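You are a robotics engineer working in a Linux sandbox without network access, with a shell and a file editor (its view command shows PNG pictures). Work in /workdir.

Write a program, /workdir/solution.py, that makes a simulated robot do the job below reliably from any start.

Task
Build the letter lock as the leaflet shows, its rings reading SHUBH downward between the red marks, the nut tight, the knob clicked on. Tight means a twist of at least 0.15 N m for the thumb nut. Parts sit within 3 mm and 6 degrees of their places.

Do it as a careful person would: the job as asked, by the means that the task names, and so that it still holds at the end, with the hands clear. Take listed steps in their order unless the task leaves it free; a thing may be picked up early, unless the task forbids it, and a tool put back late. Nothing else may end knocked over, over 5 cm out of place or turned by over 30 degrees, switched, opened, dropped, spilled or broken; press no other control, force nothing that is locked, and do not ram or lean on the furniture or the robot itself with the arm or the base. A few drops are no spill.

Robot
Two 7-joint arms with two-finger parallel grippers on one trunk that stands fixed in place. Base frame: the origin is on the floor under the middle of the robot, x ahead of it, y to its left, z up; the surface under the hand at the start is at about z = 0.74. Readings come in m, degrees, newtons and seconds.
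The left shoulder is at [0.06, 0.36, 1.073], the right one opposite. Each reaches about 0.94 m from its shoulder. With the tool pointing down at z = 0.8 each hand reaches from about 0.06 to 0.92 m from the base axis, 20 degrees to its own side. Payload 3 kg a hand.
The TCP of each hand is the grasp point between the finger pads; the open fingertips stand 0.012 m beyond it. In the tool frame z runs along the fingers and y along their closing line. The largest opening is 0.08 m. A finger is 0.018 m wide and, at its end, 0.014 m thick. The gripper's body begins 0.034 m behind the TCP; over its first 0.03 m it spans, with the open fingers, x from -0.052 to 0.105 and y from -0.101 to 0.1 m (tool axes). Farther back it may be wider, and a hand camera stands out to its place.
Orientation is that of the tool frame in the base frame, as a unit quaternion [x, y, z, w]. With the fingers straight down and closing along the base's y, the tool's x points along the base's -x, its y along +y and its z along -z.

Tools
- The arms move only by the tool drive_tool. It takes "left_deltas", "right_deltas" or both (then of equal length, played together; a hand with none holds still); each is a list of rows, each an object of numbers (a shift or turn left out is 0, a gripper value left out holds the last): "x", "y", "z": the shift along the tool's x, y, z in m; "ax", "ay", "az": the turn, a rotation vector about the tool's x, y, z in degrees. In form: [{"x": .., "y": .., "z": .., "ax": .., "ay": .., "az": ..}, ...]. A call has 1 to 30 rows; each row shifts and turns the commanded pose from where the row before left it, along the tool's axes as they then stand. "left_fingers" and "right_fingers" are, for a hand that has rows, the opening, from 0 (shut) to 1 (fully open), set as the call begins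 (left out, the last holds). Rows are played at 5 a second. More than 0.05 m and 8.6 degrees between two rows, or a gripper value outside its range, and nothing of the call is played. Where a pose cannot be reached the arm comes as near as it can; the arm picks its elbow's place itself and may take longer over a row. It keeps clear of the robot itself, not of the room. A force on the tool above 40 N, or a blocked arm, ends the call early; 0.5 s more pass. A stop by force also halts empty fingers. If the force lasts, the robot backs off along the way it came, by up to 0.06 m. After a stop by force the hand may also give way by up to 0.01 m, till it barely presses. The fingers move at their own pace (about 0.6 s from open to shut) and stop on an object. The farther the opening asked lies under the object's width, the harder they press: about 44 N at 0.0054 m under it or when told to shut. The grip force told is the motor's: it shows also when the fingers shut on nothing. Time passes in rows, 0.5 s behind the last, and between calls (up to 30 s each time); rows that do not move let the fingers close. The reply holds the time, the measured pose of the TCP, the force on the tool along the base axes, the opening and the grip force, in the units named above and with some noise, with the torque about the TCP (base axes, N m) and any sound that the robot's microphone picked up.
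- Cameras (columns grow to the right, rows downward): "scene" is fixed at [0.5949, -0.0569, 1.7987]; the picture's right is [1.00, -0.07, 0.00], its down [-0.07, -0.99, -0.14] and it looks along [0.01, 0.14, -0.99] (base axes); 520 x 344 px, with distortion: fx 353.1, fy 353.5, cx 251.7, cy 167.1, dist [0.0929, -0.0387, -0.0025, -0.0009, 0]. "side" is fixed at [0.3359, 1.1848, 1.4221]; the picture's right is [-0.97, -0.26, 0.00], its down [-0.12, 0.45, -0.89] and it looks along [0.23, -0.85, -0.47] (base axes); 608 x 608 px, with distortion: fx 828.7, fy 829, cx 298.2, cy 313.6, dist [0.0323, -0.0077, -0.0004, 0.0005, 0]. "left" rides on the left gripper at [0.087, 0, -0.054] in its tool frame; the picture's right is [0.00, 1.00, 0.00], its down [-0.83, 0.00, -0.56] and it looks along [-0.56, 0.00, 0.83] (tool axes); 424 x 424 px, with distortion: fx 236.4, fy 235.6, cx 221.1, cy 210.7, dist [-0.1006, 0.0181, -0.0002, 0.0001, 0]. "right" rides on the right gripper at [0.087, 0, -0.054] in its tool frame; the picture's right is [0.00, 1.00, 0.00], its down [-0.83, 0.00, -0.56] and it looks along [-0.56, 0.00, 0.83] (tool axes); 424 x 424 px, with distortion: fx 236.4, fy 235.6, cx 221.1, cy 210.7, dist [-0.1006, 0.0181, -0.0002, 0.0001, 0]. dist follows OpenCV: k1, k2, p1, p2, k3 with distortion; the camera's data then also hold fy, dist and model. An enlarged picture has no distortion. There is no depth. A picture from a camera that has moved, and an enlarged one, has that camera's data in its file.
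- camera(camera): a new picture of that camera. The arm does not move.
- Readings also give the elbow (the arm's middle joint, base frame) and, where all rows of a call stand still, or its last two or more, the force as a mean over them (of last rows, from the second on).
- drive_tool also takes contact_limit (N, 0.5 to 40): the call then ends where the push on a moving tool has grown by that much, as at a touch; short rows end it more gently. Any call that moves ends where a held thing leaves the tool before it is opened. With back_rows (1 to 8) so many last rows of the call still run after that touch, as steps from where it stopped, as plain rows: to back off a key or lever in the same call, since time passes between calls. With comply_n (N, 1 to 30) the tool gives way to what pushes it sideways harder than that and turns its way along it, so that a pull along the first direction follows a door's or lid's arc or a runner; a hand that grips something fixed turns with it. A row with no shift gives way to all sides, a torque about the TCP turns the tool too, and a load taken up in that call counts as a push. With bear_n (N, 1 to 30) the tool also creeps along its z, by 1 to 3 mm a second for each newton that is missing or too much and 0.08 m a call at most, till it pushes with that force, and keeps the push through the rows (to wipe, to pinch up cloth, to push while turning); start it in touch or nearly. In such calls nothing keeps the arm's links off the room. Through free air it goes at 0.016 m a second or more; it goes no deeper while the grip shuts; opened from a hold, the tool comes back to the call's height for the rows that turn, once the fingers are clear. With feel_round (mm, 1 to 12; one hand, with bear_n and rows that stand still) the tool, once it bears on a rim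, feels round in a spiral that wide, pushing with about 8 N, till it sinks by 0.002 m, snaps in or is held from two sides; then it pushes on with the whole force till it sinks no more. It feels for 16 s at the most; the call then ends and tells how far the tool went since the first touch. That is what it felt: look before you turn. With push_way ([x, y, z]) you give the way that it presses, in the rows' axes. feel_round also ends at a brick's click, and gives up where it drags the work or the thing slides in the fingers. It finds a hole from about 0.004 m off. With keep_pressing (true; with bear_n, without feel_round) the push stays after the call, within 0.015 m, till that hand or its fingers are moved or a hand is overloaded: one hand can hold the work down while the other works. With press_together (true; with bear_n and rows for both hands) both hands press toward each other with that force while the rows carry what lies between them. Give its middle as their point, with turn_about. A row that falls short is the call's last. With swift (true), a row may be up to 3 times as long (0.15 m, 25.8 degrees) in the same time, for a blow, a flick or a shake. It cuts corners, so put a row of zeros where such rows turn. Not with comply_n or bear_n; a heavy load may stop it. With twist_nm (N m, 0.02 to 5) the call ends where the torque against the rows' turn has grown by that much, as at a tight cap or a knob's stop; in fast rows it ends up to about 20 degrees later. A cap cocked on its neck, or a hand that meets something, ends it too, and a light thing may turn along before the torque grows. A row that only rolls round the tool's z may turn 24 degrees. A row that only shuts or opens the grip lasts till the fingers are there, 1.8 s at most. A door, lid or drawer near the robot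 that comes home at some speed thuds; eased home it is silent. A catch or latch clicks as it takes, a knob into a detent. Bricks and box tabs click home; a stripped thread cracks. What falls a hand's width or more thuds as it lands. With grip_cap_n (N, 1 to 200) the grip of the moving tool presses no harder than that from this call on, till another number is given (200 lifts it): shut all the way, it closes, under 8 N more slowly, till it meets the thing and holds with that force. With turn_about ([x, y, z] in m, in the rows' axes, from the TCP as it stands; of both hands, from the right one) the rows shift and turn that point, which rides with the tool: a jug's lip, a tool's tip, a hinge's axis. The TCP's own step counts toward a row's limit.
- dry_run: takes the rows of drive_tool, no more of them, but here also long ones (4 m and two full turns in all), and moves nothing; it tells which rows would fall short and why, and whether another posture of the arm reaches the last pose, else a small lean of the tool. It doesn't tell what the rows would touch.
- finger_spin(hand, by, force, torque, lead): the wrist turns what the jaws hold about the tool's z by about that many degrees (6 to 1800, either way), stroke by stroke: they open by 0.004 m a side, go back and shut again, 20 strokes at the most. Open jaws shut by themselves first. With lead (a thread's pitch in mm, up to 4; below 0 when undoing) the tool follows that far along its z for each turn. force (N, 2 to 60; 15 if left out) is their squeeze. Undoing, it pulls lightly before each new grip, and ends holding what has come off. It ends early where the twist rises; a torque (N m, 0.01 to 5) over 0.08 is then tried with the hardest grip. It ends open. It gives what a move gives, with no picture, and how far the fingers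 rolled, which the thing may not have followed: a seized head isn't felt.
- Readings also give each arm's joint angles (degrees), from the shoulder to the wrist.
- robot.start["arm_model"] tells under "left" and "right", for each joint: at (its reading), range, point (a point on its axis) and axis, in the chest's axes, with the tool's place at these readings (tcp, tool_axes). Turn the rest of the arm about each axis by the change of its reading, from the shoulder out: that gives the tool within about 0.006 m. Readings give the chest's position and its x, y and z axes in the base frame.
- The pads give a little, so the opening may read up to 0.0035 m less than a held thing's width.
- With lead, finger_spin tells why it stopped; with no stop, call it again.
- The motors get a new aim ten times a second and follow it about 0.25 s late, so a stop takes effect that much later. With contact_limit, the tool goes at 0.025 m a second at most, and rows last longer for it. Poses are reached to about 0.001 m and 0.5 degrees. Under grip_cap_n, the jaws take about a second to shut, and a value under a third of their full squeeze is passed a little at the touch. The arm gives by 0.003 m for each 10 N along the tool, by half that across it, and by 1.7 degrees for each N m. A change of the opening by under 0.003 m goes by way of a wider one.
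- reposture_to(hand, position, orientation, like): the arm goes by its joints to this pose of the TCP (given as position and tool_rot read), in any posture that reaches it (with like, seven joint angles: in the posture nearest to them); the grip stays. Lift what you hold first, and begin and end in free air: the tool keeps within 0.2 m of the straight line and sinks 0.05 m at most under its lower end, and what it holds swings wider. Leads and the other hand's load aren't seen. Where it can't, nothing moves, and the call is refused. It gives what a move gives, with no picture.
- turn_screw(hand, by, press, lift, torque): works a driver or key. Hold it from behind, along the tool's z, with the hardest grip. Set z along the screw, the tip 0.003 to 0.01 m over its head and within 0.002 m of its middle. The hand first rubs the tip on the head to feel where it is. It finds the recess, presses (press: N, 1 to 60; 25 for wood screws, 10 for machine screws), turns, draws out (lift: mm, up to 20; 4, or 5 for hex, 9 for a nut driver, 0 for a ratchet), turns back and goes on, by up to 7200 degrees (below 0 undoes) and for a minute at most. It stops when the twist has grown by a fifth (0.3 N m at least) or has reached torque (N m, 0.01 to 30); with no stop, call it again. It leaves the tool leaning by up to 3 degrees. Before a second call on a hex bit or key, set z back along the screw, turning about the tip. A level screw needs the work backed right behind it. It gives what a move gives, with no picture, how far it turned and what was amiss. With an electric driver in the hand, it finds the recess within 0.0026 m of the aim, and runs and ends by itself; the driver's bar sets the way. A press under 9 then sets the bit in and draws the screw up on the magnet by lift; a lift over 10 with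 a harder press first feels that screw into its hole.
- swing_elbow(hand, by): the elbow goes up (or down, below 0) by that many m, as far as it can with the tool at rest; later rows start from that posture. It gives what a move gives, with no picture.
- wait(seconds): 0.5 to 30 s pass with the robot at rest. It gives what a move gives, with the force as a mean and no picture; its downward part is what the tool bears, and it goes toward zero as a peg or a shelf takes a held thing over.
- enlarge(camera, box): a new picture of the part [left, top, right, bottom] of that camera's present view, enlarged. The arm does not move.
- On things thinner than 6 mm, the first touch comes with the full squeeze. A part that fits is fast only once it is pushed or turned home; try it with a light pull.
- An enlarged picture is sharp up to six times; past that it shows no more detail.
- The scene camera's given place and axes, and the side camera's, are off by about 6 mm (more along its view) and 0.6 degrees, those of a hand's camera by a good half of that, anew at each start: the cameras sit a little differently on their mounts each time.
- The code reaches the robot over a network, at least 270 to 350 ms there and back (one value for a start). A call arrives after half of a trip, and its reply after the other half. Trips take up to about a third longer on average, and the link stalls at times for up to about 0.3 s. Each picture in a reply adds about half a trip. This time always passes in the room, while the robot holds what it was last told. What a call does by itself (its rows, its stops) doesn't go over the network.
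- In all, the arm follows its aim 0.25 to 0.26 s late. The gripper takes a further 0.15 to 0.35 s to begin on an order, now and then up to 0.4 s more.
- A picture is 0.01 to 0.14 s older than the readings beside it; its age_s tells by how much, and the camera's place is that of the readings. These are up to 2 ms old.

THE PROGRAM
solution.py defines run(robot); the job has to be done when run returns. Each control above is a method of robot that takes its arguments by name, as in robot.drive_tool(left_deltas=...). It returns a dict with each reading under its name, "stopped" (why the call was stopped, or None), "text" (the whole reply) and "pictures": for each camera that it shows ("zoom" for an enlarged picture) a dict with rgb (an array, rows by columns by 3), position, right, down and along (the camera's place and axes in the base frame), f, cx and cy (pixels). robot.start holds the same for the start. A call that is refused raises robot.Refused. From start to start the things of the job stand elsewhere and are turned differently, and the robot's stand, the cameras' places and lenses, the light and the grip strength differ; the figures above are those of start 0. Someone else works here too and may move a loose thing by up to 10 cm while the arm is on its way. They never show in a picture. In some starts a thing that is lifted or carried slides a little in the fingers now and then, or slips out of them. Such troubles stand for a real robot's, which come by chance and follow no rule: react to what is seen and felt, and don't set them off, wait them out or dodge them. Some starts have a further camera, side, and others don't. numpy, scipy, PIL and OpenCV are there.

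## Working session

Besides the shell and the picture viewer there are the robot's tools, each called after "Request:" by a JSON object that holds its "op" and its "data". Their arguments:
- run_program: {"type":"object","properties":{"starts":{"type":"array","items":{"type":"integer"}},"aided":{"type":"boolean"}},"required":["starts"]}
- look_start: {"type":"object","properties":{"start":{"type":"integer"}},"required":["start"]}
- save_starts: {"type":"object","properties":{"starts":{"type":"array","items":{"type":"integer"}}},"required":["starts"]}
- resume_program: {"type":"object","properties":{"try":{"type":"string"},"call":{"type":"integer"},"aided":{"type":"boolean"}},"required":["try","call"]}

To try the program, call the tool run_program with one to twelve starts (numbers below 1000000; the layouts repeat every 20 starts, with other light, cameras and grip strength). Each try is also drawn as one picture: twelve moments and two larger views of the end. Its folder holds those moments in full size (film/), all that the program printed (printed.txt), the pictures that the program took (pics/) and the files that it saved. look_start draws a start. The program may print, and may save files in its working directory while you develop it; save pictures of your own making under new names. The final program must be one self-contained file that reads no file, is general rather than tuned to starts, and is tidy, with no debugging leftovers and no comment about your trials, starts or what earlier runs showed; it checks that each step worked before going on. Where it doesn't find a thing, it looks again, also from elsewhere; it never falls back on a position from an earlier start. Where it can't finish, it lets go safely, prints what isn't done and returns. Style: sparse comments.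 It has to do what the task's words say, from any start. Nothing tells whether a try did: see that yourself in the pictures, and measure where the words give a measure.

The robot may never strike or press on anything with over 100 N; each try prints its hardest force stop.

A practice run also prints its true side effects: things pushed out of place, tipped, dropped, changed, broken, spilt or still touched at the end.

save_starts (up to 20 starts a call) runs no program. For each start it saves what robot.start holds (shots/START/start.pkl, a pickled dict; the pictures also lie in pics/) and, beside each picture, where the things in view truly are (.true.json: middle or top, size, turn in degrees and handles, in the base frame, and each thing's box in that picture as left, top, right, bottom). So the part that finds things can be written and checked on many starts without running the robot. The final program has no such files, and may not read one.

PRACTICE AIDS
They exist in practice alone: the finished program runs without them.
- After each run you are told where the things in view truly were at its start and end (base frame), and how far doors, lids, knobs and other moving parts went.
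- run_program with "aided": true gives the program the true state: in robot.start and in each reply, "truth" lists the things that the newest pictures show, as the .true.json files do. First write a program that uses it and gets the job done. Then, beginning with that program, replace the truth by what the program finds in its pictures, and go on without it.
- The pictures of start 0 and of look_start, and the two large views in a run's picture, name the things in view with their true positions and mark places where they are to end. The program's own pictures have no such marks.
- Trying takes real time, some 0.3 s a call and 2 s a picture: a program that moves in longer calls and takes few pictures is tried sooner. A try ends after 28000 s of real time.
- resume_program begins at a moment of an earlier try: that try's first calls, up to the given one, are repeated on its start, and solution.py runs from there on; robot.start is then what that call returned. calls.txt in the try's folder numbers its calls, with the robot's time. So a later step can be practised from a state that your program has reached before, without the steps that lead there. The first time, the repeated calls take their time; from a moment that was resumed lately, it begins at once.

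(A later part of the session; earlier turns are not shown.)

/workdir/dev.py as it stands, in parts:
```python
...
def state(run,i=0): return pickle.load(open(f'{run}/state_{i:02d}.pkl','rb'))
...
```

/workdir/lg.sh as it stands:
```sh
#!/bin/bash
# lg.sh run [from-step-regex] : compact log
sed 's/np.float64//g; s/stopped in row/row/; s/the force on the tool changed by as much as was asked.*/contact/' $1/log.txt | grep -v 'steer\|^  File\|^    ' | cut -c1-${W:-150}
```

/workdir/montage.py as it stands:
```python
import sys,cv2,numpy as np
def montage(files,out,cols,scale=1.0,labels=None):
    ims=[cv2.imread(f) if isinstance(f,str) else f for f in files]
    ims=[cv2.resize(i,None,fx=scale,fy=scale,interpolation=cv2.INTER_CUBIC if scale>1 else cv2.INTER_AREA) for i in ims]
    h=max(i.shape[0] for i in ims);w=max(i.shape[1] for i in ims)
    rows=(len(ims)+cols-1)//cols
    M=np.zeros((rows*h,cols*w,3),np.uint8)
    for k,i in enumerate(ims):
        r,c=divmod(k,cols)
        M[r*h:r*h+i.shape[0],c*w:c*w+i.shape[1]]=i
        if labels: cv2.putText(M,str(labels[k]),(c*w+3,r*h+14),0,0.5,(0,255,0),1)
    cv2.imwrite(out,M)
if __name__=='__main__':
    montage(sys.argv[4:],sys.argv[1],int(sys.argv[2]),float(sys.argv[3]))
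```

```bash
cd /workdir && cat t_false.py t_fallen.py t_plan.py; grep -h "INJECT" runs/015_*/log.txt | sed 's/np.float64//g; s/array//g' | cut -c1-170
```

```text
from dev import *
import re
def feats(pic,part):
    e=visible_edges(pic,part.shape,part.frame)
    if len(e)<12: return None
    px,n=pic.trace(part.frame,e); s=edge_scores(pic,part.shape,part.frame)/PLAIN_SUPPORT[part.kind]
    w=np.exp(2*(doubled(n)@np.array([[np.cos(a),np.sin(a)] for a in np.linspace(0,2*np.pi,8,endpoint=False)]).T-1))
    bins=(s@w)/w.sum(0)
    rgb=pic.sample(pic.rgb,pic.project(part.cloud)[None])[0]
    return s.mean(),bins.min(),np.mean(is_metal(rgb,FACES[part.kind][0])),np.mean(is_metal(rgb,'steel'))
rows=[];ims=[]
for r in sorted(glob.glob('runs/01[45]_*')):
    for l in open(r+'/log.txt'):
        w=l.split()
        if len(w)>3 and w[2]=='astray':
            d,fr=pickle.load(open(f'{r}/fit_{int(w[0]):04d}.pkl','rb')); cl=float(w[-2])
            if cl<0.45: continue
            pic=repic(d); part=Part(w[3],fr[0]); F=feats(pic,part)
            if F is None or (part.tilt<4 and cl>.8): continue
            rows.append(f"{len(rows)} {r[9:]} {w[0]} {w[3]} tilt {part.tilt:.0f} {(part.middle/MM).round()} clar {cl:.2f} | "+' '.join(f'{x:.2f}' for x in F)+' '+w[-1])
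            im=cv2.resize(overlay(pic,[(part.shape,part.frame)]),(150,150),interpolation=cv2.INTER_AREA); cv2.putText(im,str(len(rows)-1),(2,14),0,.5,(255,255,0),1); ims.append(im)
print('\n'.join(rows)); montage(ims,'v/m.png',10)
from dev import *
def one(f):
    d=pickle.load(open(f,'rb')); run=os.path.dirname(f); st=state(run); b=bench_of(st)
    b.holders={}; b.base=Part(*st['base'][0]); b.loose=[Part(k,fr,0.8) for k,fr in d['loose']]
    pics=[repic(p) for p in d['pics']]; t=d['truth']; c=np.array(t['centre']); kind=d['kind']; t0=time.time()
    P=[]
    for g in find_fallen(pics[0],kind,b.levels,lambda p:b.supports(p) and not b.knows(p)):
        taken=any(o.overlaps(g[0]) and not o.doubted for o in b.parts)
        P.append((g[0].clarity*(0.7 if taken else 1),g))
    P.sort(key=lambda p:-p[0]); t1=time.time()
    near=[i for i,p in enumerate(P) if gap(p[1][0].middle,c)<0.014]
    if not near: return f,f"{kind} tilt {t['tilt']} MISSED of {len(P)}",overlay(pics[1],[])
    part=settle(pics[0],pics[1:],P[near[0]][1],b.likelihood)
    return f,f"{kind} z {c[2]*1e3:.0f} tilt {t['tilt']} rank {near[0]} merit {P[near[0]][0]:.2f} -> tilt {part.tilt:.0f} err {((part.middle-c)/MM).round(1)} clar {part.clarity:.2f} lik {b.likelihood(part):.2f} t {t1-t0:.0f}+{time.time()-t1:.0f}",overlay(pics[1],[(part.shape,part.frame)])
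if __name__=='__main__':
    from multiprocessing import Pool
    cv2.setNumThreads(1); ims=[]
    for f,txt,im in Pool(2).imap(one,sorted(glob.glob(sys.argv[1] if len(sys.argv)>1 else 'runs/013_*/drop_*.pkl'))):
        print(f[14:16],f[-6:-4],txt,flush=True); ims.append(cv2.resize(im,(200,200),interpolation=cv2.INTER_AREA))
    montage(ims,'v/m.png',8)
from dev import *
import core,json
core.note=lambda *a:None
class R:
    class Refused(Exception): pass
def setup(s):
    r=R();r.start=pickle.load(open(f'shots/{s}/start.pkl','rb'));j=Job(r);b=j.bench
    T=json.load(open(f'shots/{s}/pics/000_scene.true.json'))['things'];P=[]
    for t in T:
        k=NAMES[t['name']];f=pose(np.r_[t['centre'][:2],t['foot_top_z'][0]+.0005*(t['foot_top_z'][0]>.75)],turn('z',t['yaw']))
        if k in('base','plate'): f=f@pose([-.018,0,0])
        p=Part(k,f);P.append(p.turned_over() if t['tilt']>90 else p)
    b.base=[p for p in P if p.kind=='base'][0];b.loose=[p for p in P if p.kind!='base']
    b.mat=pose(np.r_[b.base.middle[:2]+[.02,.003],0]);b.mat_half=np.array([.153,.423])
    return j,b
def show(pl): return f"{pl.arm.side[0]}{pl.lean},{bearing(-pl.tool[:3,0]):.0f} {pl.cost:.1f}"
def one(s):
    j,b=setup(s);out=[];t0=time.time();Q=j.planner
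    for st in j.steps:
        seat=b.base.frame@st.seat
        p=min([p for p in b.loose if p.kind==st.kind],key=lambda part: part.middle[0] + 0.3 * abs(part.middle[1]))
        pl=Q.direct(p,st) if p.tilt<3 else None;txt=''
        if not pl:
            try: sp=Q.spots(p,st);a,h=Q.relay(p,sp);pls=[a]+h[:1];print(s,len(h),[round(x.cost,2) for x in h])
            except Trouble as e: out.append(f'{st} FAIL');b.loose.remove(p);continue
            txt='[relay '+' > '.join(map(show,pls))+']';p.frame=Q.rest(pls[-1],sp);txt+=f'tilt {p.tilt:.0f}';p.frame=pose(p.frame[:3,3],turn('z',bearing(p.frame[:3,0])));pl=Q.direct(p,st)
            if not pl: out.append(f'{st} {txt} FAIL2');b.loose.remove(p);continue
        res=wrap(bearing(pl.goal[:3,0])-bearing(seat[:3,0]))
        if txt or pl.cost>9 or (st.letter and abs(res)>1): out.append(f"{st.kind[:2]}{txt}:{show(pl)}"+(f"({res:.0f})" if st.letter else ''))
        b.loose.remove(p);b.built.append(Part(st.kind,pl.goal))
        if p.kind in Bench.HOLDERS: b.holders[p.kind]=apply(p.frame,Bench.HOLDERS[p.kind])
    return f"{s} {time.time()-t0:.0f}s "+' | '.join(out)
if __name__=='__main__':
    from multiprocessing import Pool
    for l in Pool(2).imap(one,map(int,sys.argv[1:])): print(l)
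  75  182.0 INJECT hub at [630.4  13.6 894.1] [(([645.,  43., 778.]), 177)]
 106  278.0 INJECT hub at [ 629.3  263.9 1028.6] [(([639., 240., 764.]), 180)]
 324  844.3 INJECT hub at [657.2 -29.1 893.5] [(([686., -45., 764.]), 0)]
 716 1865.6 INJECT bar at [ 824.9 -135.3  901.5] [(([959.,  -7., 747.]), 90)]
  88  198.8 INJECT hub at [681.9 104.6 893.2] [(([661., 126., 764.]), 0)]
 186  460.2 INJECT ring at [668.2 -18.4 893.7] [(([647., -69., 763.]), 0)]
 238  616.6 INJECT ring at [680.5  30.3 893.7] [(([676.,   6., 777.]), 3)]
 320  842.0 INJECT hub at [607.3 171.3 894.4] [(([608., 171., 764.]), 0)]
 372  986.2 INJECT hub at [656.  133.1 894.9] [(([630., 151., 764.]), 0)]
 455 1057.9 INJECT spacer at [772.2 272.2 865.4] [(([772., 272., 762.]), 0)]
 519 1212.6 INJECT bar at [628.3  47.1 941.9] [(([591.,  72., 777.]), 92)]
 701 1859.5 INJECT knob at [668.8  32.3 888.6] [(([699., -37., 771.]), 0)]
 734 1954.5 INJECT knob at [699.3 -36.9 890.6] [(([699., -38., 771.]), 0)]
 762 2023.1 INJECT knob at [684.1   1.2 889.7] [(([688.,  -9., 771.]), 0)]
 111  262.4 INJECT ring at [623.3 -19.2 898.5] [(([623., -28., 763.]), 0)]
 207  509.3 INJECT ring at [663.1 -12.6 893.4] [(([644., -78., 763.]), 0)]
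 268  664.8 INJECT hub at [679.5 114.7 892.5] [(([709., 203., 764.]), 0)]
 562 1368.8 INJECT plate at [783.8 233.4 891.3] [(([784., 249., 771.]), 0)]
 228  533.5 INJECT hub at [728.6  -9.4 892.4] [(([727.,  24., 764.]), 0)]
 295  701.8 INJECT ring at [726.7 -70.4 891.1] [(([727., -81., 777.]), 0)]
 122  281.2 INJECT ring at [580.4 -89.2 894.4] [(([581., -87., 763.]), 0)]
 217  513.6 INJECT ring at [ 576.9 -227.4  897.9] [(([ 580., -239.,  770.]), 19)]
 601 1425.4 INJECT bar at [629.  -49.6 940.8] [(([ 276., -160.,  747.]), 90)]
 443 1053.9 INJECT spacer at [694.2   7.  887. ] [(([698.,   7., 762.]), 0)]
 583 1367.2 INJECT nut at [630.  -36.6 889.1] [(([639., -31., 865.]), 37)]
 382  918.6 INJECT ring at [ 739.6 -162.8  893.6] [(([ 745., -214.,  763.]), 0)]
 427 1046.1 INJECT ring at [730.8 -46.4 889.5] [(([742., -95., 777.]), 178)]
 345  833.2 INJECT hub at [678.4  13.7 893.8] [(([702.,  94., 764.]), 0)]
 441 1071.7 INJECT spacer at [677.   12.3 890.1] [(([667., -26., 776.]), 0)]
 145  342.7 INJECT hub at [575.2 181.3 891.3] [(([576., 181., 764.]), 0)]
 301  710.1 INJECT ring at [630.4  11.3 893.5] [(([629.,  16., 810.]), 25)]
 348  863.4 INJECT ring at [ 567.8 -210.1  897.4] [(([ 568., -212.,  763.]), 0)]
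 440 1094.0 INJECT ring at [ 648.7 -176.7  865.3] [(([ 648., -176.,  763.]), 0)]
 467 1172.2 INJECT ring at [ 647.4 -176.   891.6] [(([ 648., -177.,  763.]), 0)]
```

```bash
cd /workdir && for r in runs/014_* runs/015_*; do echo "== $r: $(grep -h TROUBLE $r/log.txt | sed 's/.*TROUBLE //' | cut -c1-90 | sort | uniq -c | sort -rn | head -8 | tr '\n' ';')"; done | cut -c1-600
```

```text
== runs/014_start0:       1 the nut does not get tight;      1 the hub stopped 30 mm over its seat;
== runs/014_start10: 
== runs/014_start19:       1 the knob met something on its way down;
== runs/014_start2: 
== runs/014_start3:      10 the fingers met something on their way to the nut;      1 the ring is no longer where it was seen;      1 the right arm was stopped: stopped in row 1 (right hand): the held thing left the tool; th;      1 reposture_to was refused: it found no way there; nothing moved;
== runs/014_start8:       2 the left arm was stopped: stopped in row 4 (left hand): the held thing left the tool; the ;      1 the right arm was stopped: stopped in row 6 (right hand): the held thing left the tool; th;      1 the nut does not get tight;      1 the left arm was stopped: stopped in row 9 (left hand): the held thing left the tool; the ;
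== runs/015_start13:      10 Trouble('the left arm did not get to its place');      2 Trouble('the right arm was stopped: the held thing left the tool (injected)');      2 Trouble('the left arm was stopped: the held thing left the tool (injected)');      1 Trouble('the grip on the hub failed');      1 Trouble('no bar was found');
== runs/015_start15:       6 Trouble('the ring cannot be reached');      3 Trouble('the left arm was stopped: the held thing left the tool (injected)');      3 Trouble('the left arm did not get to its place');      2 Trouble('the right arm was stopped: the held thing left the tool (injected)');      2 Trouble('the left arm was stopped: stopped in row 6 (left hand): the held thing left the t;      2 Trouble('the left arm was stopped: stopped in row 1 (left hand): the held thing left the t;      2 Trouble('the grip on the ring failed');      1 Trouble('the ring is no longer where it was seen');
== runs/015_start16:       4 Trouble('the right arm was stopped: the held thing left the tool (injected)');      1 Trouble('the left arm was stopped: the held thing left the tool (injected)');      1 Trouble('the left arm was stopped: stopped in row 8 (left hand): the held thing left the t;
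== runs/015_start18:       3 Trouble('the left arm was stopped: the held thing left the tool (injected)');      1 Trouble('the right arm was stopped: the held thing left the tool (injected)');
== runs/015_start21:       8 Trouble('the left arm did not get to its place');      2 Trouble('the ring cannot be reached');      1 Trouble('the ring is no longer where it was seen');      1 Trouble('the right arm was stopped: the held thing left the tool (injected)');      1 Trouble('the left arm was stopped: the held thing left the tool (injected)');      1 Trouble('no ring was found');
== runs/015_start23:       9 Trouble('the left arm did not get to its place');      2 Trouble('the right arm was stopped: the held thing left the tool (injected)');      1 Trouble('the left arm was stopped: the held thing left the tool (injected)');      1 Trouble('the hub is no longer where it was seen');      1 Trouble('the bar stopped 9 mm over its seat');      1 Trouble('the bar cannot be reached');
== runs/015_start31:       1 Trouble('the right arm was stopped: the held thing left the tool (injected)');      1 Trouble('the right arm was stopped: stopped in row 4 (right hand): the held thing left the;      1 Trouble('the left arm was stopped: the held thing left the tool (injected)');      1 Trouble('the left arm was stopped: stopped in row 6 (left hand): the held thing left the t;      1 Trouble('the left arm did not get to its place');
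== runs/015_start32:       9 Trouble('the left arm did not get to its place');      2 Trouble('the right arm was stopped: the held thing left the tool (injected)');      1 Trouble('the ring is no longer where it was seen');
== runs/015_start34:       9 Trouble('the left arm did not get to its place');      2 Trouble('the left arm was stopped: the held thing left the tool (injected)');      1 Trouble('the spacer is no longer where it was seen');      1 Trouble('no spacer was found');
== runs/015_start37:       4 Trouble('the right arm was stopped: the held thing left the tool (injected)');      1 Trouble('the left arm was stopped: the held thing left the tool (injected)');      1 Trouble('the grip on the hub failed');
```

```bash
cd /workdir && W=170 ./lg.sh runs/015_start13 | awk '/== step 11/{f=1} f' | head -70; grep -n "bar\|== step" runs/015_start13/log.txt | head -40 | cut -c1-160
```

```text
 601 1518.2 == step 11 bar call 601
 623 1566.7 map kn51 nu80 pl66
 665 1674.2 map kn48 nu80 pl67
 669 1717.1 astray bar 1.24 [661.7  25.3 765.5] tilt 88.30 0.37 False
 675 1737.4 astray bar 1.21 [663.6   9.8 778.4] tilt 112.13 0.40 False
 681 1756.6 astray bar 0.99 [ 489.8 -389.3  752.6] tilt 97.48 0.57 False
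 685 1771.5 astray bar 0.98 [660.9  25.  767. ] tilt 87.53 0.48 False
 689 1784.9 astray bar 0.96 [ 800.8 -402.7  817.4] tilt 74.96 0.28 False
 694 1800.4 astray bar 0.94 [850.6 417.7 746.6] tilt 92.31 0.53 False
 699 1820.5 astray bar 0.93 [596.    5.4 798.7] tilt 83.20 0.36 False
 703 1835.3 astray bar 0.87 [ 808.4 -125.9  765. ] tilt 89.30 0.95 False
 706 1852.1 pick bar right 155.34 135 [ 0.2 -0.9  2.1] 0.91 cost 3.55
 711 1863.5 grip 11.80 42.0 [-0.8 -0.4 -0.2]
 716 1865.6 INJECT bar at [ 824.9 -135.3  901.5] [(array([959.,  -7., 747.]), 90)]
   [716 drive_tool] the held thing left the tool (injected) 
 716 1871.2 TROUBLE Trouble('the right arm was stopped: the held thing left the tool (injected)')
 720 1883.1 seated [ 3.2 -0.4  0. ] 0.09
 722 1887.4 seated [ 2.7 -2.3 -0.2] 0.12
 750 1977.3 map kn48 nu82 pl66
 790 2082.3 map kn57 nu81 pl67
 794 2125.0 astray bar 1.13 [661.8  24.9 765.8] tilt 89.25 0.35 False
 799 2144.8 astray bar 1.12 [660.6  11.7 771.4] tilt 91.63 0.50 False
 805 2165.0 astray bar 1.10 [655.8  18.1 789.5] tilt 71.07 0.51 False
 812 2186.8 astray bar 0.87 [849.9 419.4 748.1] tilt 86.70 0.36 False
 816 2200.7 astray bar 0.84 [486.4 388.4 761. ] tilt 99.69 0.62 False
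 822 2221.5 astray bar 0.84 [596.5   4.9 797.5] tilt 85.29 0.37 False
 826 2236.2 astray bar 0.83 [ 801.4 -394.7  779.7] tilt 76.17 0.28 False
 832 2253.1 astray bar 0.82 [849.5 398.9 748.5] tilt 85.50 0.54 False
 838 2274.0 astray bar 0.79 [596.7  25.1 793. ] tilt 98.04 0.32 False
 842 2285.0 astray bar 0.76 [ 486.4 -389.7  762. ] tilt 104.66 0.56 False
 846 2299.2 astray bar 0.76 [595.9 -27.6 840.6] tilt 92.07 0.33 False
 852 2320.3 astray bar 0.75 [795.5 640.8 759. ] tilt 107.80 0.26 False
 856 2335.7 astray bar 0.75 [689.7 579.1 794.6] tilt 110.64 0.25 False
 860 2350.3 astray bar 0.74 [486.4 636.1 781.7] tilt 94.45 0.30 False
 860 2350.3 TROUBLE Trouble('no bar was found')
 862 2358.8 seated [ 2.7 -1.1  0. ] 0.07
 864 2362.6 seated [ 3.  -1.3  0. ] 0.08
 871 2415.6 astray bar 0.55 [814.  -45.9 784. ] tilt 65.41 0.13 False
 875 2427.5 astray bar 0.43 [ 810.1 -111.   772.7] tilt 71.39 0.21 False
 879 2439.6 astray bar 0.41 [ 810.  -134.8  769.3] tilt 85.90 0.24 False
 883 2452.2 astray bar 0.41 [809.9 -87.9 767.4] tilt 109.39 0.24 False
 887 2465.9 astray bar 0.37 [811.1 -63.8 786.9] tilt 125.53 0.23 False
 914 2524.5 map kn52 nu81 pl67
 933 2570.4 TROUBLE Trouble('the left arm did not get to its place')
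 935 2573.5 seated [ 2.8 -0.4  0. ] 0.06
 937 2577.2 seated [ 3.5 -0.5  0. ] 0.08
 946 2634.1 astray bar 0.56 [818.6 -38.4 778.2] tilt 59.58 0.19 False
 950 2647.1 astray bar 0.41 [ 809.8 -102.   772.7] tilt 114.48 0.21 False
 954 2660.6 astray bar 0.41 [809.9 -92.3 769.3] tilt 117.75 0.23 False
 958 2674.8 astray bar 0.37 [812.  -63.4 799.7] tilt 50.53 0.20 False
 962 2687.5 astray bar 0.37 [814.2 -79.5 763.3] tilt 108.52 0.24 False
 988 2744.2 map kn46 nu83 pl66
1004 2786.6 TROUBLE Trouble('the left arm did not get to its place')
1006 2790.5 seated [ 1.  -1.8  0.1] 0.06
1008 2794.3 seated [ 3.1 -0.2  0. ] 0.08
1016 2848.5 astray bar 0.53 [810.7 -48.1 777.1] tilt 112.52 0.25 False
1020 2863.3 astray bar 0.46 [811.5 -63.4 791. ] tilt 52.13 0.22 False
1024 2876.7 astray bar 0.42 [809.8 -80.3 764.7] tilt 114.91 0.23 False
1028 2891.3 astray bar 0.41 [810.1 -96.3 771.5] tilt 117.85 0.23 False
1032 2906.5 astray bar 0.35 [818.2 -61.6 755.2] tilt 100.58 0.20 False
1040 2926.8 TROUBLE Trouble('the left arm did not get to its place')
1042 2931.0 seated [ 3.  -0.3  0. ] 0.06
1044 2934.8 seated [ 3.3 -0.4  0. ] 0.08
1051 2987.8 astray bar 0.55 [812.1 -45.4 800.3] tilt 62.64 0.25 False
1055 3002.1 astray bar 0.53 [812.1 -44.7 798.7] tilt 63.92 0.25 False
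1059 3015.1 astray bar 0.44 [809.6 -60.6 759.5] tilt 109.84 0.22 False
1063 3033.9 astray bar 0.42 [810.2 -97.  772.3] tilt 113.76 0.23 False
1067 3048.8 astray bar 0.41 [814.2 -67.6 765.5] tilt 106.13 0.24 False
1091 3104.6 map kn50 nu84 pl67
1110 3160.0 TROUBLE Trouble('the left arm did not get to its place')
6:  55  141.8 == step 0 hub call 55
89: 209  568.0 == step 1 ring H call 209
112: 240  644.1 == step 2 hub call 240
138: 277  732.8 == step 3 ring B call 277
161: 307  808.4 == step 4 hub call 307
211: 399 1055.5 == step 5 ring U call 399
234: 429 1129.7 == step 6 hub call 429
259: 465 1212.1 == step 7 ring H call 465
282: 497 1290.6 == step 8 hub call 497
306: 533 1370.8 == step 9 ring S call 533
329: 564 1442.6 == step 10 spacer call 564
357: 601 1518.2 == step 11 bar call 601
360: 669 1717.1 astray bar 1.24 [661.7  25.3 765.5] tilt 88.30 0.37 False
361: 675 1737.4 astray bar 1.21 [663.6   9.8 778.4] tilt 112.13 0.40 False
362: 681 1756.6 astray bar 0.99 [ 489.8 -389.3  752.6] tilt 97.48 0.57 False
363: 685 1771.5 astray bar 0.98 [660.9  25.  767. ] tilt 87.53 0.48 False
364: 689 1784.9 astray bar 0.96 [ 800.8 -402.7  817.4] tilt 74.96 0.28 False
365: 694 1800.4 astray bar 0.94 [850.6 417.7 746.6] tilt 92.31 0.53 False
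366: 699 1820.5 astray bar 0.93 [596.    5.4 798.7] tilt 83.20 0.36 False
367: 703 1835.3 astray bar 0.87 [ 808.4 -125.9  765. ] tilt 89.30 0.95 False
368: 706 1852.1 pick bar right 155.34 135 [ 0.2 -0.9  2.1] 0.91 cost 3.55
374: 716 1865.6 INJECT bar at [ 824.9 -135.3  901.5] [(array([959.,  -7., 747.]), 90)]
381: 794 2125.0 astray bar 1.13 [661.8  24.9 765.8] tilt 89.25 0.35 False
382: 799 2144.8 astray bar 1.12 [660.6  11.7 771.4] tilt 91.63 0.50 False
383: 805 2165.0 astray bar 1.10 [655.8  18.1 789.5] tilt 71.07 0.51 False
384: 812 2186.8 astray bar 0.87 [849.9 419.4 748.1] tilt 86.70 0.36 False
385: 816 2200.7 astray bar 0.84 [486.4 388.4 761. ] tilt 99.69 0.62 False
386: 822 2221.5 astray bar 0.84 [596.5   4.9 797.5] tilt 85.29 0.37 False
387: 826 2236.2 astray bar 0.83 [ 801.4 -394.7  779.7] tilt 76.17 0.28 False
388: 832 2253.1 astray bar 0.82 [849.5 398.9 748.5] tilt 85.50 0.54 False
389: 838 2274.0 astray bar 0.79 [596.7  25.1 793. ] tilt 98.04 0.32 False
390: 842 2285.0 astray bar 0.76 [ 486.4 -389.7  762. ] tilt 104.66 0.56 False
391: 846 2299.2 astray bar 0.76 [595.9 -27.6 840.6] tilt 92.07 0.33 False
392: 852 2320.3 astray bar 0.75 [795.5 640.8 759. ] tilt 107.80 0.26 False
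393: 856 2335.7 astray bar 0.75 [689.7 579.1 794.6] tilt 110.64 0.25 False
394: 860 2350.3 astray bar 0.74 [486.4 636.1 781.7] tilt 94.45 0.30 False
395: 860 2350.3 TROUBLE Trouble('no bar was found')
398: 871 2415.6 astray bar 0.55 [814.  -45.9 784. ] tilt 65.41 0.13 False
399: 875 2427.5 astray bar 0.43 [ 810.1 -111.   772.7] tilt 71.39 0.21 False
400: 879 2439.6 astray bar 0.41 [ 810.  -134.8  769.3] tilt 85.90 0.24 False
```

```bash
cd /workdir && cat > /tmp/t1.py <<'E'
import sys; sys.path.insert(0,'/workdir')
from dev import *
run='runs/015_start13'
for i in range(12):
    st=state(run,i); print(i,st['n'],[(k[:2],(f[:3,3]*1e3).round().astype(int).tolist()) for k,f,s in st['loose'] if f[1,3]<-0.05], list(st['bench']['holders']))
E
python3 /tmp/t1.py; W=170 ./lg.sh runs/015_start13 | sed -n 1,75p
```

```text
0 55 [('ba', [734, -150, 763]), ('nu', [734, -226, 758]), ('ri', [648, -176, 758]), ('ri', [648, -253, 758]), ('ri', [574, -136, 758]), ('ri', [574, -292, 758]), ('ri', [573, -214, 758]), ('kn', [735, -294, 758])] []
1 209 [('hu', [729, -81, 758]), ('ba', [734, -150, 763]), ('nu', [734, -226, 758]), ('ri', [648, -176, 758]), ('ri', [648, -253, 758]), ('ri', [574, -136, 758]), ('ri', [574, -292, 758]), ('ri', [573, -214, 758]), ('kn', [735, -294, 758])] []
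2 240 [('ri', [649, -254, 758]), ('ri', [649, -176, 758]), ('ri', [574, -215, 758]), ('hu', [729, -81, 758]), ('ba', [734, -150, 763]), ('nu', [734, -226, 758]), ('ri', [574, -292, 758]), ('kn', [735, -294, 758])] []
3 277 [('ri', [649, -254, 758]), ('ri', [649, -176, 758]), ('ri', [574, -215, 758]), ('hu', [729, -81, 758]), ('ba', [734, -150, 763]), ('nu', [734, -226, 758]), ('ri', [574, -292, 758]), ('kn', [735, -294, 758])] []
4 307 [('ri', [575, -215, 758]), ('ri', [650, -254, 758]), ('ri', [649, -176, 758]), ('hu', [729, -81, 758]), ('ba', [734, -150, 763]), ('nu', [734, -226, 758]), ('kn', [735, -294, 758])] []
5 399 [('ri', [649, -175, 758]), ('ri', [575, -215, 758]), ('ri', [650, -254, 758]), ('nu', [734, -226, 758]), ('kn', [735, -294, 758])] []
6 429 [('ri', [649, -176, 758]), ('ri', [649, -254, 758]), ('nu', [734, -226, 758]), ('kn', [735, -294, 758])] []
7 465 [('ri', [649, -176, 758]), ('ri', [649, -254, 758]), ('nu', [734, -226, 758]), ('kn', [735, -294, 758])] []
8 497 [('ri', [648, -254, 758]), ('nu', [734, -227, 758]), ('kn', [735, -294, 758])] []
9 533 [('ri', [648, -254, 758]), ('nu', [734, -227, 758]), ('kn', [735, -294, 758])] []
10 564 [('nu', [734, -227, 758]), ('kn', [734, -292, 758])] []
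11 601 [('nu', [734, -227, 758]), ('kn', [734, -292, 758])] []
  23   51.6 map hu70 hu64 hu62 hu54 hu50 ri71 ri66 ri65 ri63 ri62
  35   82.6 cal right [-0.  -4.5  0.1] [ 0.4 -0.2 -0.2] [ 573.9 -214.2  758.7] 0.77
  50  114.1 cal left [-0.4  3.5  1.6] [-0.3  0.1 -0.2] [574.1 181.2 758.3] 0.83
  50  114.1 map ba63 hu78 hu65 hu63 hu56 hu49 kn43 nu81 pl65 pl64 ri71 ri66 ri64 ri62 ri62 sp70
  55  141.8 base [628.8  13.6 764.7] -90.12 0.55 0.56
  55  141.8 == step 0 hub call 55
  60  157.2 examine hub [643.9 147.1 758.8] 1.11 tilt 0.00
  63  165.4 pick hub left 55.00 40 [ 0.2  0.4 -0.3] 1.14 cost 4.85
  68  176.3 grip 20.10 42.5 [-0.2  0.2  0.2]
  72  182.0 hold [0.3 0.4 0. ] 0.86 20.10 TRUE fwd -0.3 side 0.4 up -0.2 tilt 0
  72  182.0 tip [0.6 0.1 0. ] 0.84
  75  182.0 INJECT hub at [630.4  13.6 894.1] [(array([645.,  43., 778.]), 177)]
   [75 drive_tool] the held thing left the tool (injected) 
  75  186.4 TROUBLE Trouble('the left arm was stopped: the held thing left the tool (injected)')
  79  196.1 seated [4.3 1.1 0. ] 0.10
  81  200.5 seated [2.8 1.3 0.1] 0.08
  87  225.1 astray hub 0.85 [521.1  78.5 754.2] tilt 123.12 0.00 False
  91  237.3 astray hub 0.74 [645.3  43.  778.1] tilt 176.81 0.79 False
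  95  263.2 pick hub left -172.18 145 [-0.9  0.1 -0. ] 0.95 cost 7.06
 100  274.1 grip 30.90 42.0 [-1.3  0.5 -0.7]
 106  278.0 INJECT hub at [ 629.3  263.9 1028.6] [(array([639., 240., 764.]), 180)]
   [106 drive_tool] the held thing left the tool (injected) 
 106  284.7 TROUBLE Trouble('the left arm was stopped: the held thing left the tool (injected)')
 109  292.8 seated [ 3.5 -0.7  0.1] 0.05
 111  297.3 seated [3.5 1.9 0.1] 0.08
 117  325.7 astray hub 0.78 [638.9 240.3 764.5] tilt 178.62 0.72 False
 120  345.8 pick hub left -76.91 -170 [-0.2 -0.2  0.3] 0.91 cost 3.09
   [124 drive_tool] row 10 (left hand): contact
 126  359.6 grip 30.40 42.1 [-0.2 -0.5  0.4]
 130  370.4 swing left [ 19.  17.   0. 129.  98.  84. -57.] [ 20.  17.  -1. 129.  98.  84. -57.] 1.05
 132  376.8 swing right [  5.  10.   0. 140.  95.  88.  19.] [  9.  10.  -3. 140.  95.  88.  19.] 0.75
 137  391.4 grip 20.90 42.4 [-3.2 -1.1  0.9]
 140  399.2 swing left [-15. -30.   0. 151.   0.  58. -15.] [-16. -29.  -0. 151.   0.  59. -16.] 1.72
 142  405.3 swing right [-16. -30.   0. 151.   0.  58. -16.] [-15. -29.  -0. 151.  -0.  58. -15.] 1.45
   [146 drive_tool] row 11 (right hand): contact
 146  418.9 put [729.3 -81.  758.3] 0.00 [-0.1 -0.7 -0.5]
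 151  431.4 seated [3.  2.3 0. ] 0.07
 153  435.8 seated [2.  3.6 0. ] 0.05
 159  452.4 examine hub [574.1 113.1 758.2] 1.11 tilt 0.00
 162  461.0 pick hub left 55.00 40 [ 0.   0.3 -0.6] 1.13 cost 4.70
 167  473.3 grip 29.20 42.2 [0.8 0.4 0.8]
 167  473.3 TROUBLE Trouble('the grip on the hub failed')
 171  482.4 seated [ 3.8 -0.8  0.1] 0.06
 173  486.9 seated [3.6 1.9 0. ] 0.08
 177  496.1 examine hub [573.9 249.3 758.7] 1.12 tilt 0.00
 180  503.8 pick hub left 55.00 40 [-0.2  0.2 -0.3] 1.14 cost 4.56
 185  514.4 grip 20.20 42.2 [ 0.1  0.4 -0.7]
 190  523.6 hold [-0.4 -0.7  0. ] 0.87 20.20 TRUE fwd 1.0 side -0.2 up -0.8 tilt 0
 190  523.6 tip [-0.2 -0.3  0. ] 0.85
   [204 drive_tool] row 10 (left hand): contact
 204  556.5 lower [-0.5  0.3  0.3] [-0.3 -1.1  0.9]
 209  568.0 seated [-0.4 -0.2 -0.4] 0.89
 209  568.0 == step 1 ring H call 209
 215  585.0 read 0.91 0.38
 215  585.0 examine ring [ 573.6 -136.4  759.3] 1.18 tilt 0.00
 218  592.0 pick ring right 11.97 40 [-0.1  0.8  0.9] 0.96 cost 4.75
 223  603.0 grip 43.20 42.1 [ 0.1  0.7 -0.7]
 227  612.0 hold [1.5 0.2 0. ] 0.62 43.20 TRUE fwd -0.1 side 0.2 up 0.6 tilt 0
 227  612.0 tip [0.3 0.2 0. ] 0.92
   [235 drive_tool] row 4 (right hand): contact
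 235  631.9 lower [-0.4 -0.6  2.5] [0.6 0.4 0.1]
 240  644.1 seated [-1.8  0.   0.5] 0.93
 240  644.1 read 0.94 0.32
 240  644.1 letter 0.54
 240  644.1 yaws [0.5] [-89.0]
 240  644.1 == step 2 hub call 240
 245  659.4 examine hub [574.3 112.7 758.6] 1.11 tilt 0.00
 249  673.5 pick hub right 160.00 40 [-0.5 -0.2  1. ] 1.13 cost 5.24
 254  684.6 grip 19.90 42.1 [-1.3 -0.7 -0.3]
 258  690.5 hold [-0.8 -0.6  0. ] 0.81 19.90 TRUE fwd 0.7 side -0.2 up -0.1 tilt 0
 258  690.5 tip [-2.1 -0.8  0. ] 0.65
   [272 drive_tool] row 8 (right hand): contact
 272  721.0 lower [-0.4 -0.2  0.9] [ 0.5  0.7 -0.6]
 277  732.8 seated [0.3 0.3 0.9] 0.88
 277  732.8 yaws [0.5] [-89.0]
```

```bash
cd /workdir && sed 's/np.float64//g' runs/015_start13/log.txt | awk '$1>=162 && $1<=167' | cut -c1-170;  W=170 ./lg.sh runs/015_start13 | awk '/== step 4/{f=1} /== step 5/{f=0} f'; ls runs/015_start13 | head -80 | tr '\n' ' '
```

```text
 162  461.0 pick hub left 55.00 40 [ 0.   0.3 -0.6] 1.13 cost 4.70
 163  463.7   steer 20.00 [-0.8 -0.9 21.5] [-0.5 -0.3 -0.3] [ 0.6  0.6 -1.1] [  1.  38.  17. 110.  35.  53.  44.]
 164  465.8   steer 6.00 [-1.1 -0.9  5.9] [-0.5  0.2  0. ] [ 1.4  1.3 -1. ] [  1.  40.  17. 110.  35.  52.  43.]
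 165  467.9   steer 2.00 [-1.1 -1.   3.8] [-0.1 -0.2  1. ] [ 2.2  2.  -2.3] [  1.  41.  17. 110.  35.  52.  43.]
 166  471.0   steer 0.00 [ 2.8  2.6 -2.9] [-0.6  0.3  0. ] [ 0.3  0.2 -0.3] [  1.  42.  16. 109.  34.  52.  43.]
 167  473.3 grip 29.20 42.2 [0.8 0.4 0.8]
 167  473.3 TROUBLE Trouble('the grip on the hub failed')
 307  808.4 == step 4 hub call 307
 311  819.5 examine hub [728.4 -81.6 759.5] 1.11 tilt 0.00
 314  829.6 pick hub right -85.00 40 [ 0.5 -0.1  1.1] 1.12 cost 5.30
 319  840.6 grip 20.40 42.3 [-0.6 -0.5  0.8]
 324  844.3 INJECT hub at [657.2 -29.1 893.5] [(array([686., -45., 764.]), 0)]
   [324 drive_tool] the held thing left the tool (injected) 
 324  848.1 TROUBLE Trouble('the right arm was stopped: the held thing left the tool (injected)')
 328  858.6 seated [-2.3 -3.3 -0. ] 0.17
 330  863.1 seated [-2.4 -3.5 -0.1] 0.16
 336  896.8 astray hub 0.89 [686.3 -44.7 764.9] tilt 0.41 0.89 False
 338  903.6 examine hub [685.6 -45.3 759.9] 1.02 tilt 0.00
 341  914.9 pick hub right -2.77 0 [-1.   0.8  1.1] 0.96 cost 2.50
 346  925.8 grip 20.90 41.7 [-0.2  0.4  0.7]
   [353 drive_tool] row 12 (right hand): contact
 353  949.1 put [629.  114.4 758.3] 0.00 [ 0.4  1.1 -0.3]
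 359  964.6 seated [-2.2 -3.3 -0.1] 0.16
 361  969.1 seated [-2.7 -1.4 -2.7] 0.18
 369  990.0 examine hub [628.8 114.9 758.3] 1.12 tilt 0.00
 372  999.5 pick hub left 55.00 40 [ 0.1  0.2 -0.6] 1.13 cost 4.92
 377 1010.6 grip 20.40 42.1 [ 0.2  0.  -0.4]
 381 1016.5 hold [ 0.3 -0.2  0. ] 0.88 20.40 TRUE fwd 0.6 side 0.2 up -0.9 tilt 0
 381 1016.5 tip [1.8 0.7 0. ] 0.85
   [394 drive_tool] row 8 (left hand): contact
 394 1044.3 lower [-0.2 -0.   0.2] [0.3 0.5 1. ]
 399 1055.5 seated [-0.4 -0.3  0.1] 0.88
 399 1055.5 yaws [-0.5, -0.5] [-90.0]
calls.txt film.png fit_0060.pkl fit_0060_000.jpg fit_0072.pkl fit_0072_001.jpg fit_0079.pkl fit_0079_002.jpg fit_0081.pkl fit_0081_003.jpg fit_0087.pkl fit_0087_004.jpg fit_0091.pkl fit_0091_005.jpg fit_0109.pkl fit_0109_006.jpg fit_0111.pkl fit_0111_007.jpg fit_0117.pkl fit_0117_008.jpg fit_0151.pkl fit_0151_009.jpg fit_0153.pkl fit_0153_010.jpg fit_0159.pkl fit_0159_011.jpg fit_0171.pkl fit_0171_012.jpg fit_0173.pkl fit_0173_013.jpg fit_0177.pkl fit_0177_014.jpg fit_0190.pkl fit_0190_015.jpg fit_0209.pkl fit_0209_016.jpg fit_0215.pkl fit_0215_017.jpg fit_0227.pkl fit_0227_018.jpg fit_0240.pkl fit_0240_019.jpg fit_0245.pkl fit_0245_020.jpg fit_0258.pkl fit_0258_021.jpg fit_0277.pkl fit_0277_022.jpg fit_0281.pkl fit_0281_023.jpg fit_0294.pkl fit_0294_024.jpg fit_0307.pkl fit_0307_025.jpg fit_0311.pkl fit_0311_026.jpg fit_0328.pkl fit_0328_027.jpg fit_0330.pkl fit_0330_028.jpg fit_0336.pkl fit_0336_029.jpg fit_0338.pkl fit_0338_030.jpg fit_0359.pkl fit_0359_031.jpg fit_0361.pkl fit_0361_032.jpg fit_0369.pkl fit_0369_033.jpg fit_0381.pkl fit_0381_034.jpg fit_0399.pkl fit_0399_035.jpg fit_0404.pkl fit_0404_036.jpg fit_0416.pkl fit_0416_037.jpg fit_0429.pkl fit_0429_038.jpg 
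```

```bash
cd /workdir && sed -n '925,936p' runs/015_start13/calls.txt | cut -c1-260; python3 - <<'E'
import sys; sys.path.insert(0,'/workdir')
from dev import *
st=state('runs/015_start13',0)
print(st['start']['arm_model']['left']['range'])
E
sed 's/np.float64//g' runs/015_start23/log.txt | awk '/== step 11/{f=1} f' | head -60 | cut -c1-170
```

```text
925 2558.8 s drive_tool
926 2559.2 s enlarge
927 2562.1 s drive_tool
928 2562.6 s enlarge
929 2565.1 s drive_tool
930 2566.3 s drive_tool
931 2566.7 s enlarge
932 2569.3 s drive_tool
933 2570.4 s drive_tool
934 2573.5 s drive_tool
935 2573.9 s enlarge
936 2577.2 s drive_tool
[[-164.0, 164.0], [-99.0, 99.0], [-164.0, 164.0], [6.0, 174.0], [-164.0, 164.0], [-33.0, 179.0], [-209.0, 119.0]]
 522 1252.7 == step 11 bar call 522
 526 1263.3 examine bar [ 733.2 -152.6  764.5] 1.10 tilt 0.00
 529 1269.5 pick bar right 75.00 0 [ 0.5 -1.2  1.4] 0.95 cost 4.09
 530 1272.0   steer 20.00 [-0.8  1.5 19.3] [-0.6  0.7  0.1] [ 0.6 -1.1  0.5] [-12.  50.  37.  87. -35.  54. -39.]
 531 1273.8   steer 6.00 [-0.2 -0.1  5.7] [0.4 1.2 0.4] [ 0.7 -1.   0.7] [-12.  51.  36.  87. -35.  53. -39.]
 532 1275.8   steer 2.00 [-0.4 -0.1  2.1] [ 0.3 -0.2 -0.1] [ 1.  -1.   0.6] [-12.  52.  36.  87. -36.  53. -39.]
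 533 1277.4   steer 0.00 [-0.2 -0.2  0.1] [ 0.5 -0.5  0.3] [ 1.2 -0.9  0.5] [-12.  52.  36.  87. -36.  53. -39.]
 534 1279.8 grip 12.40 27.2 [0.4 0.3 0.6]
 538 1285.7 hold [0.9 1.1 0. ] 0.53 12.40 TRUE fwd -1.8 side 0.2 up -0.4 tilt 0
 538 1285.7 SLID [ 0.2 -1.4  1.4] [-0.4  0.1 -0. ] 0.71
 541 1295.7   steer 15.00 [-0.3  2.  14.7] [ 0.5  0.3 -1.1] [ 0.2 -1.4  0.2] [ -5.  44.  40. 101. -36.  48. -24.]
 542 1297.3   steer 12.00 [-0.9  0.6 11.5] [ 1.3 -0.1 -1.2] [ 0.9 -1.9  0.6] [ -5.  44.  39. 101. -36.  48. -24.]
 543 1298.7   steer 9.00 [-0.  -0.2  8.8] [ 1.1 -0.1 -0.9] [ 0.9 -1.8  0.8] [ -5.  44.  39. 101. -36.  48. -24.]
   [544 drive_tool] stopped in row 6 (right hand): the force on the tool changed by as much as was asked; the commanded pose now l 
 544 1300.7 lower [-0.1 -0.2  8.8] [0.5 0.  0.8]
 546 1304.7   steer 6.00 [-0.6  0.3  8.9] [-0.2 -0.2  3.5] [ 1.4 -1.9 -1.2] [ -5.  44.  39. 101. -36.  48. -24.]
   [547 drive_tool] stopped in row 5 (right hand): the force on the tool changed by as much as was asked; the commanded pose now l 
 547 1306.5 lower [-0.   0.8  8.9] [-0.4  0.4  0.7]
 549 1310.5   steer 6.00 [ 0.6 -0.2  8.8] [-0.8  0.4  2.9] [ 1.4 -1.9 -3. ] [ -5.  44.  39. 101. -36.  47. -24.]
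   [550 drive_tool] stopped in row 4 (right hand): the force on the tool changed by as much as was asked; the commanded pose now l 
 550 1312.0 lower [-0.1  0.   8.8] [0.4 0.7 0.3]
   [552 drive_tool] stopped in row 9 (right hand): the force on the tool changed by as much as was asked; the commanded pose now l 
 552 1316.1 lower [-0.1 -0.5  8.8] [ 0.1  0.3 -0.1]
   [554 drive_tool] stopped in row 9 (right hand): the force on the tool changed by as much as was asked; the commanded pose now l 
 554 1320.3 lower [ 0.9 -1.2  9. ] [ 0.6 -0.2  1.2]
   [556 drive_tool] stopped in row 9 (right hand): the force on the tool changed by as much as was asked; the commanded pose now l 
 556 1324.2 lower [ 0.8 -1.   8.7] [0.3 0.5 0.4]
   [558 drive_tool] stopped in row 10 (right hand): the force on the tool changed by as much as was asked; the commanded pose now  
 558 1328.5 lower [ 1.  -0.5  8.8] [-0.2  0.3  0.5]
   [560 drive_tool] stopped in row 8 (right hand): the force on the tool changed by as much as was asked; the commanded pose now l 
 560 1332.3 lower [0.9 0.  8.8] [ 0.4 -1.2  0.6]
   [562 drive_tool] stopped in row 11 (right hand): the force on the tool changed by as much as was asked; the commanded pose now  
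 562 1336.7 lower [-1.   1.3  8.8] [-0.3  0.4  0.3]
   [564 drive_tool] stopped in row 9 (right hand): the force on the tool changed by as much as was asked; the commanded pose now l 
 564 1340.7 lower [-0.5  0.   8.8] [0.1 0.7 0.3]
   [566 drive_tool] stopped in row 9 (right hand): the force on the tool changed by as much as was asked; the commanded pose now l 
 566 1344.7 lower [-1.3 -0.2  9. ] [0.2 0.7 0.7]
   [568 drive_tool] stopped in row 7 (right hand): the force on the tool changed by as much as was asked; the commanded pose now l 
 568 1348.4 lower [0.7 0.3 8.9] [ 0.4 -0.8  0.3]
 569 1349.8 TROUBLE Trouble('the bar stopped 9 mm over its seat')
 573 1369.5   steer 5.00 [-1.8 -1.7  6.6] [-0.2  1.2 -0.7] [ 1.2  1.2 -1.1] [  -4.   57.   56.   98.  -55.   58. -133.]
   [574 drive_tool] stopped in row 12 (right hand): the force on the tool changed by as much as was asked; the commanded pose now  
 574 1372.7 put [548.8  83.8 758.4] 0.00 [-1.5 -1.3  1.8]
 580 1386.4 seated [-1.7  1.6 -0. ] 0.06
 582 1390.6 seated [ 2.6 -3.2 -0. ] 0.15
 587 1405.8 examine bar [543.5  81.1 760.1] 0.87 tilt 0.00
 590 1411.4 pick bar left -95.00 15 [-0.2  0.8  1.2] 0.86 cost 3.76
 591 1413.9   steer 20.00 [ 0.7  1.5 18.8] [0.8 0.2 0.5] [-0.5 -1.   0.8] [ 44.  26. -12. 120. -12.  43. -52.]
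 592 1415.7   steer 6.00 [ 0.5 -0.2  5.7] [ 0.5 -0.3  0.6] [-0.8 -0.9  1. ] [ 44.  27. -11. 120. -13.  41. -52.]
 593 1417.8   steer 2.00 [-0.3  0.7  2. ] [-0.3 -0.2  0.8] [-0.6 -1.4  1. ] [ 44.  27. -11. 120. -13.  41. -52.]
 594 1419.2   steer 0.00 [-0.3  0.7  0. ] [ 0.9  0.3 -1. ] [-0.3 -1.9  1. ] [ 44.  28. -11. 120. -13.  41. -52.]
 595 1421.6 grip 12.70 27.0 [-1.1  0.3  0.7]
 601 1425.4 INJECT bar at [629.  -49.6 940.8] [(array([ 276., -160.,  747.]), 90)]
   [601 drive_tool] the held thing left the tool (injected) 
 601 1431.6 TROUBLE Trouble('the left arm was stopped: the held thing left the tool (injected)')
   [602 drive_tool] None HEARD thud
 604 1437.9 seated [-1.5 -1.3 -0. ] 0.08
 606 1441.5 seated [0.4 0.2 0. ] 0.07
 613 1490.8 astray bar 0.94 [619.6 -54.6 769.9] tilt 95.73 0.51 False
 617 1505.9 astray bar 0.79 [596.4 -18.  768.3] tilt 98.40 0.39 False
```

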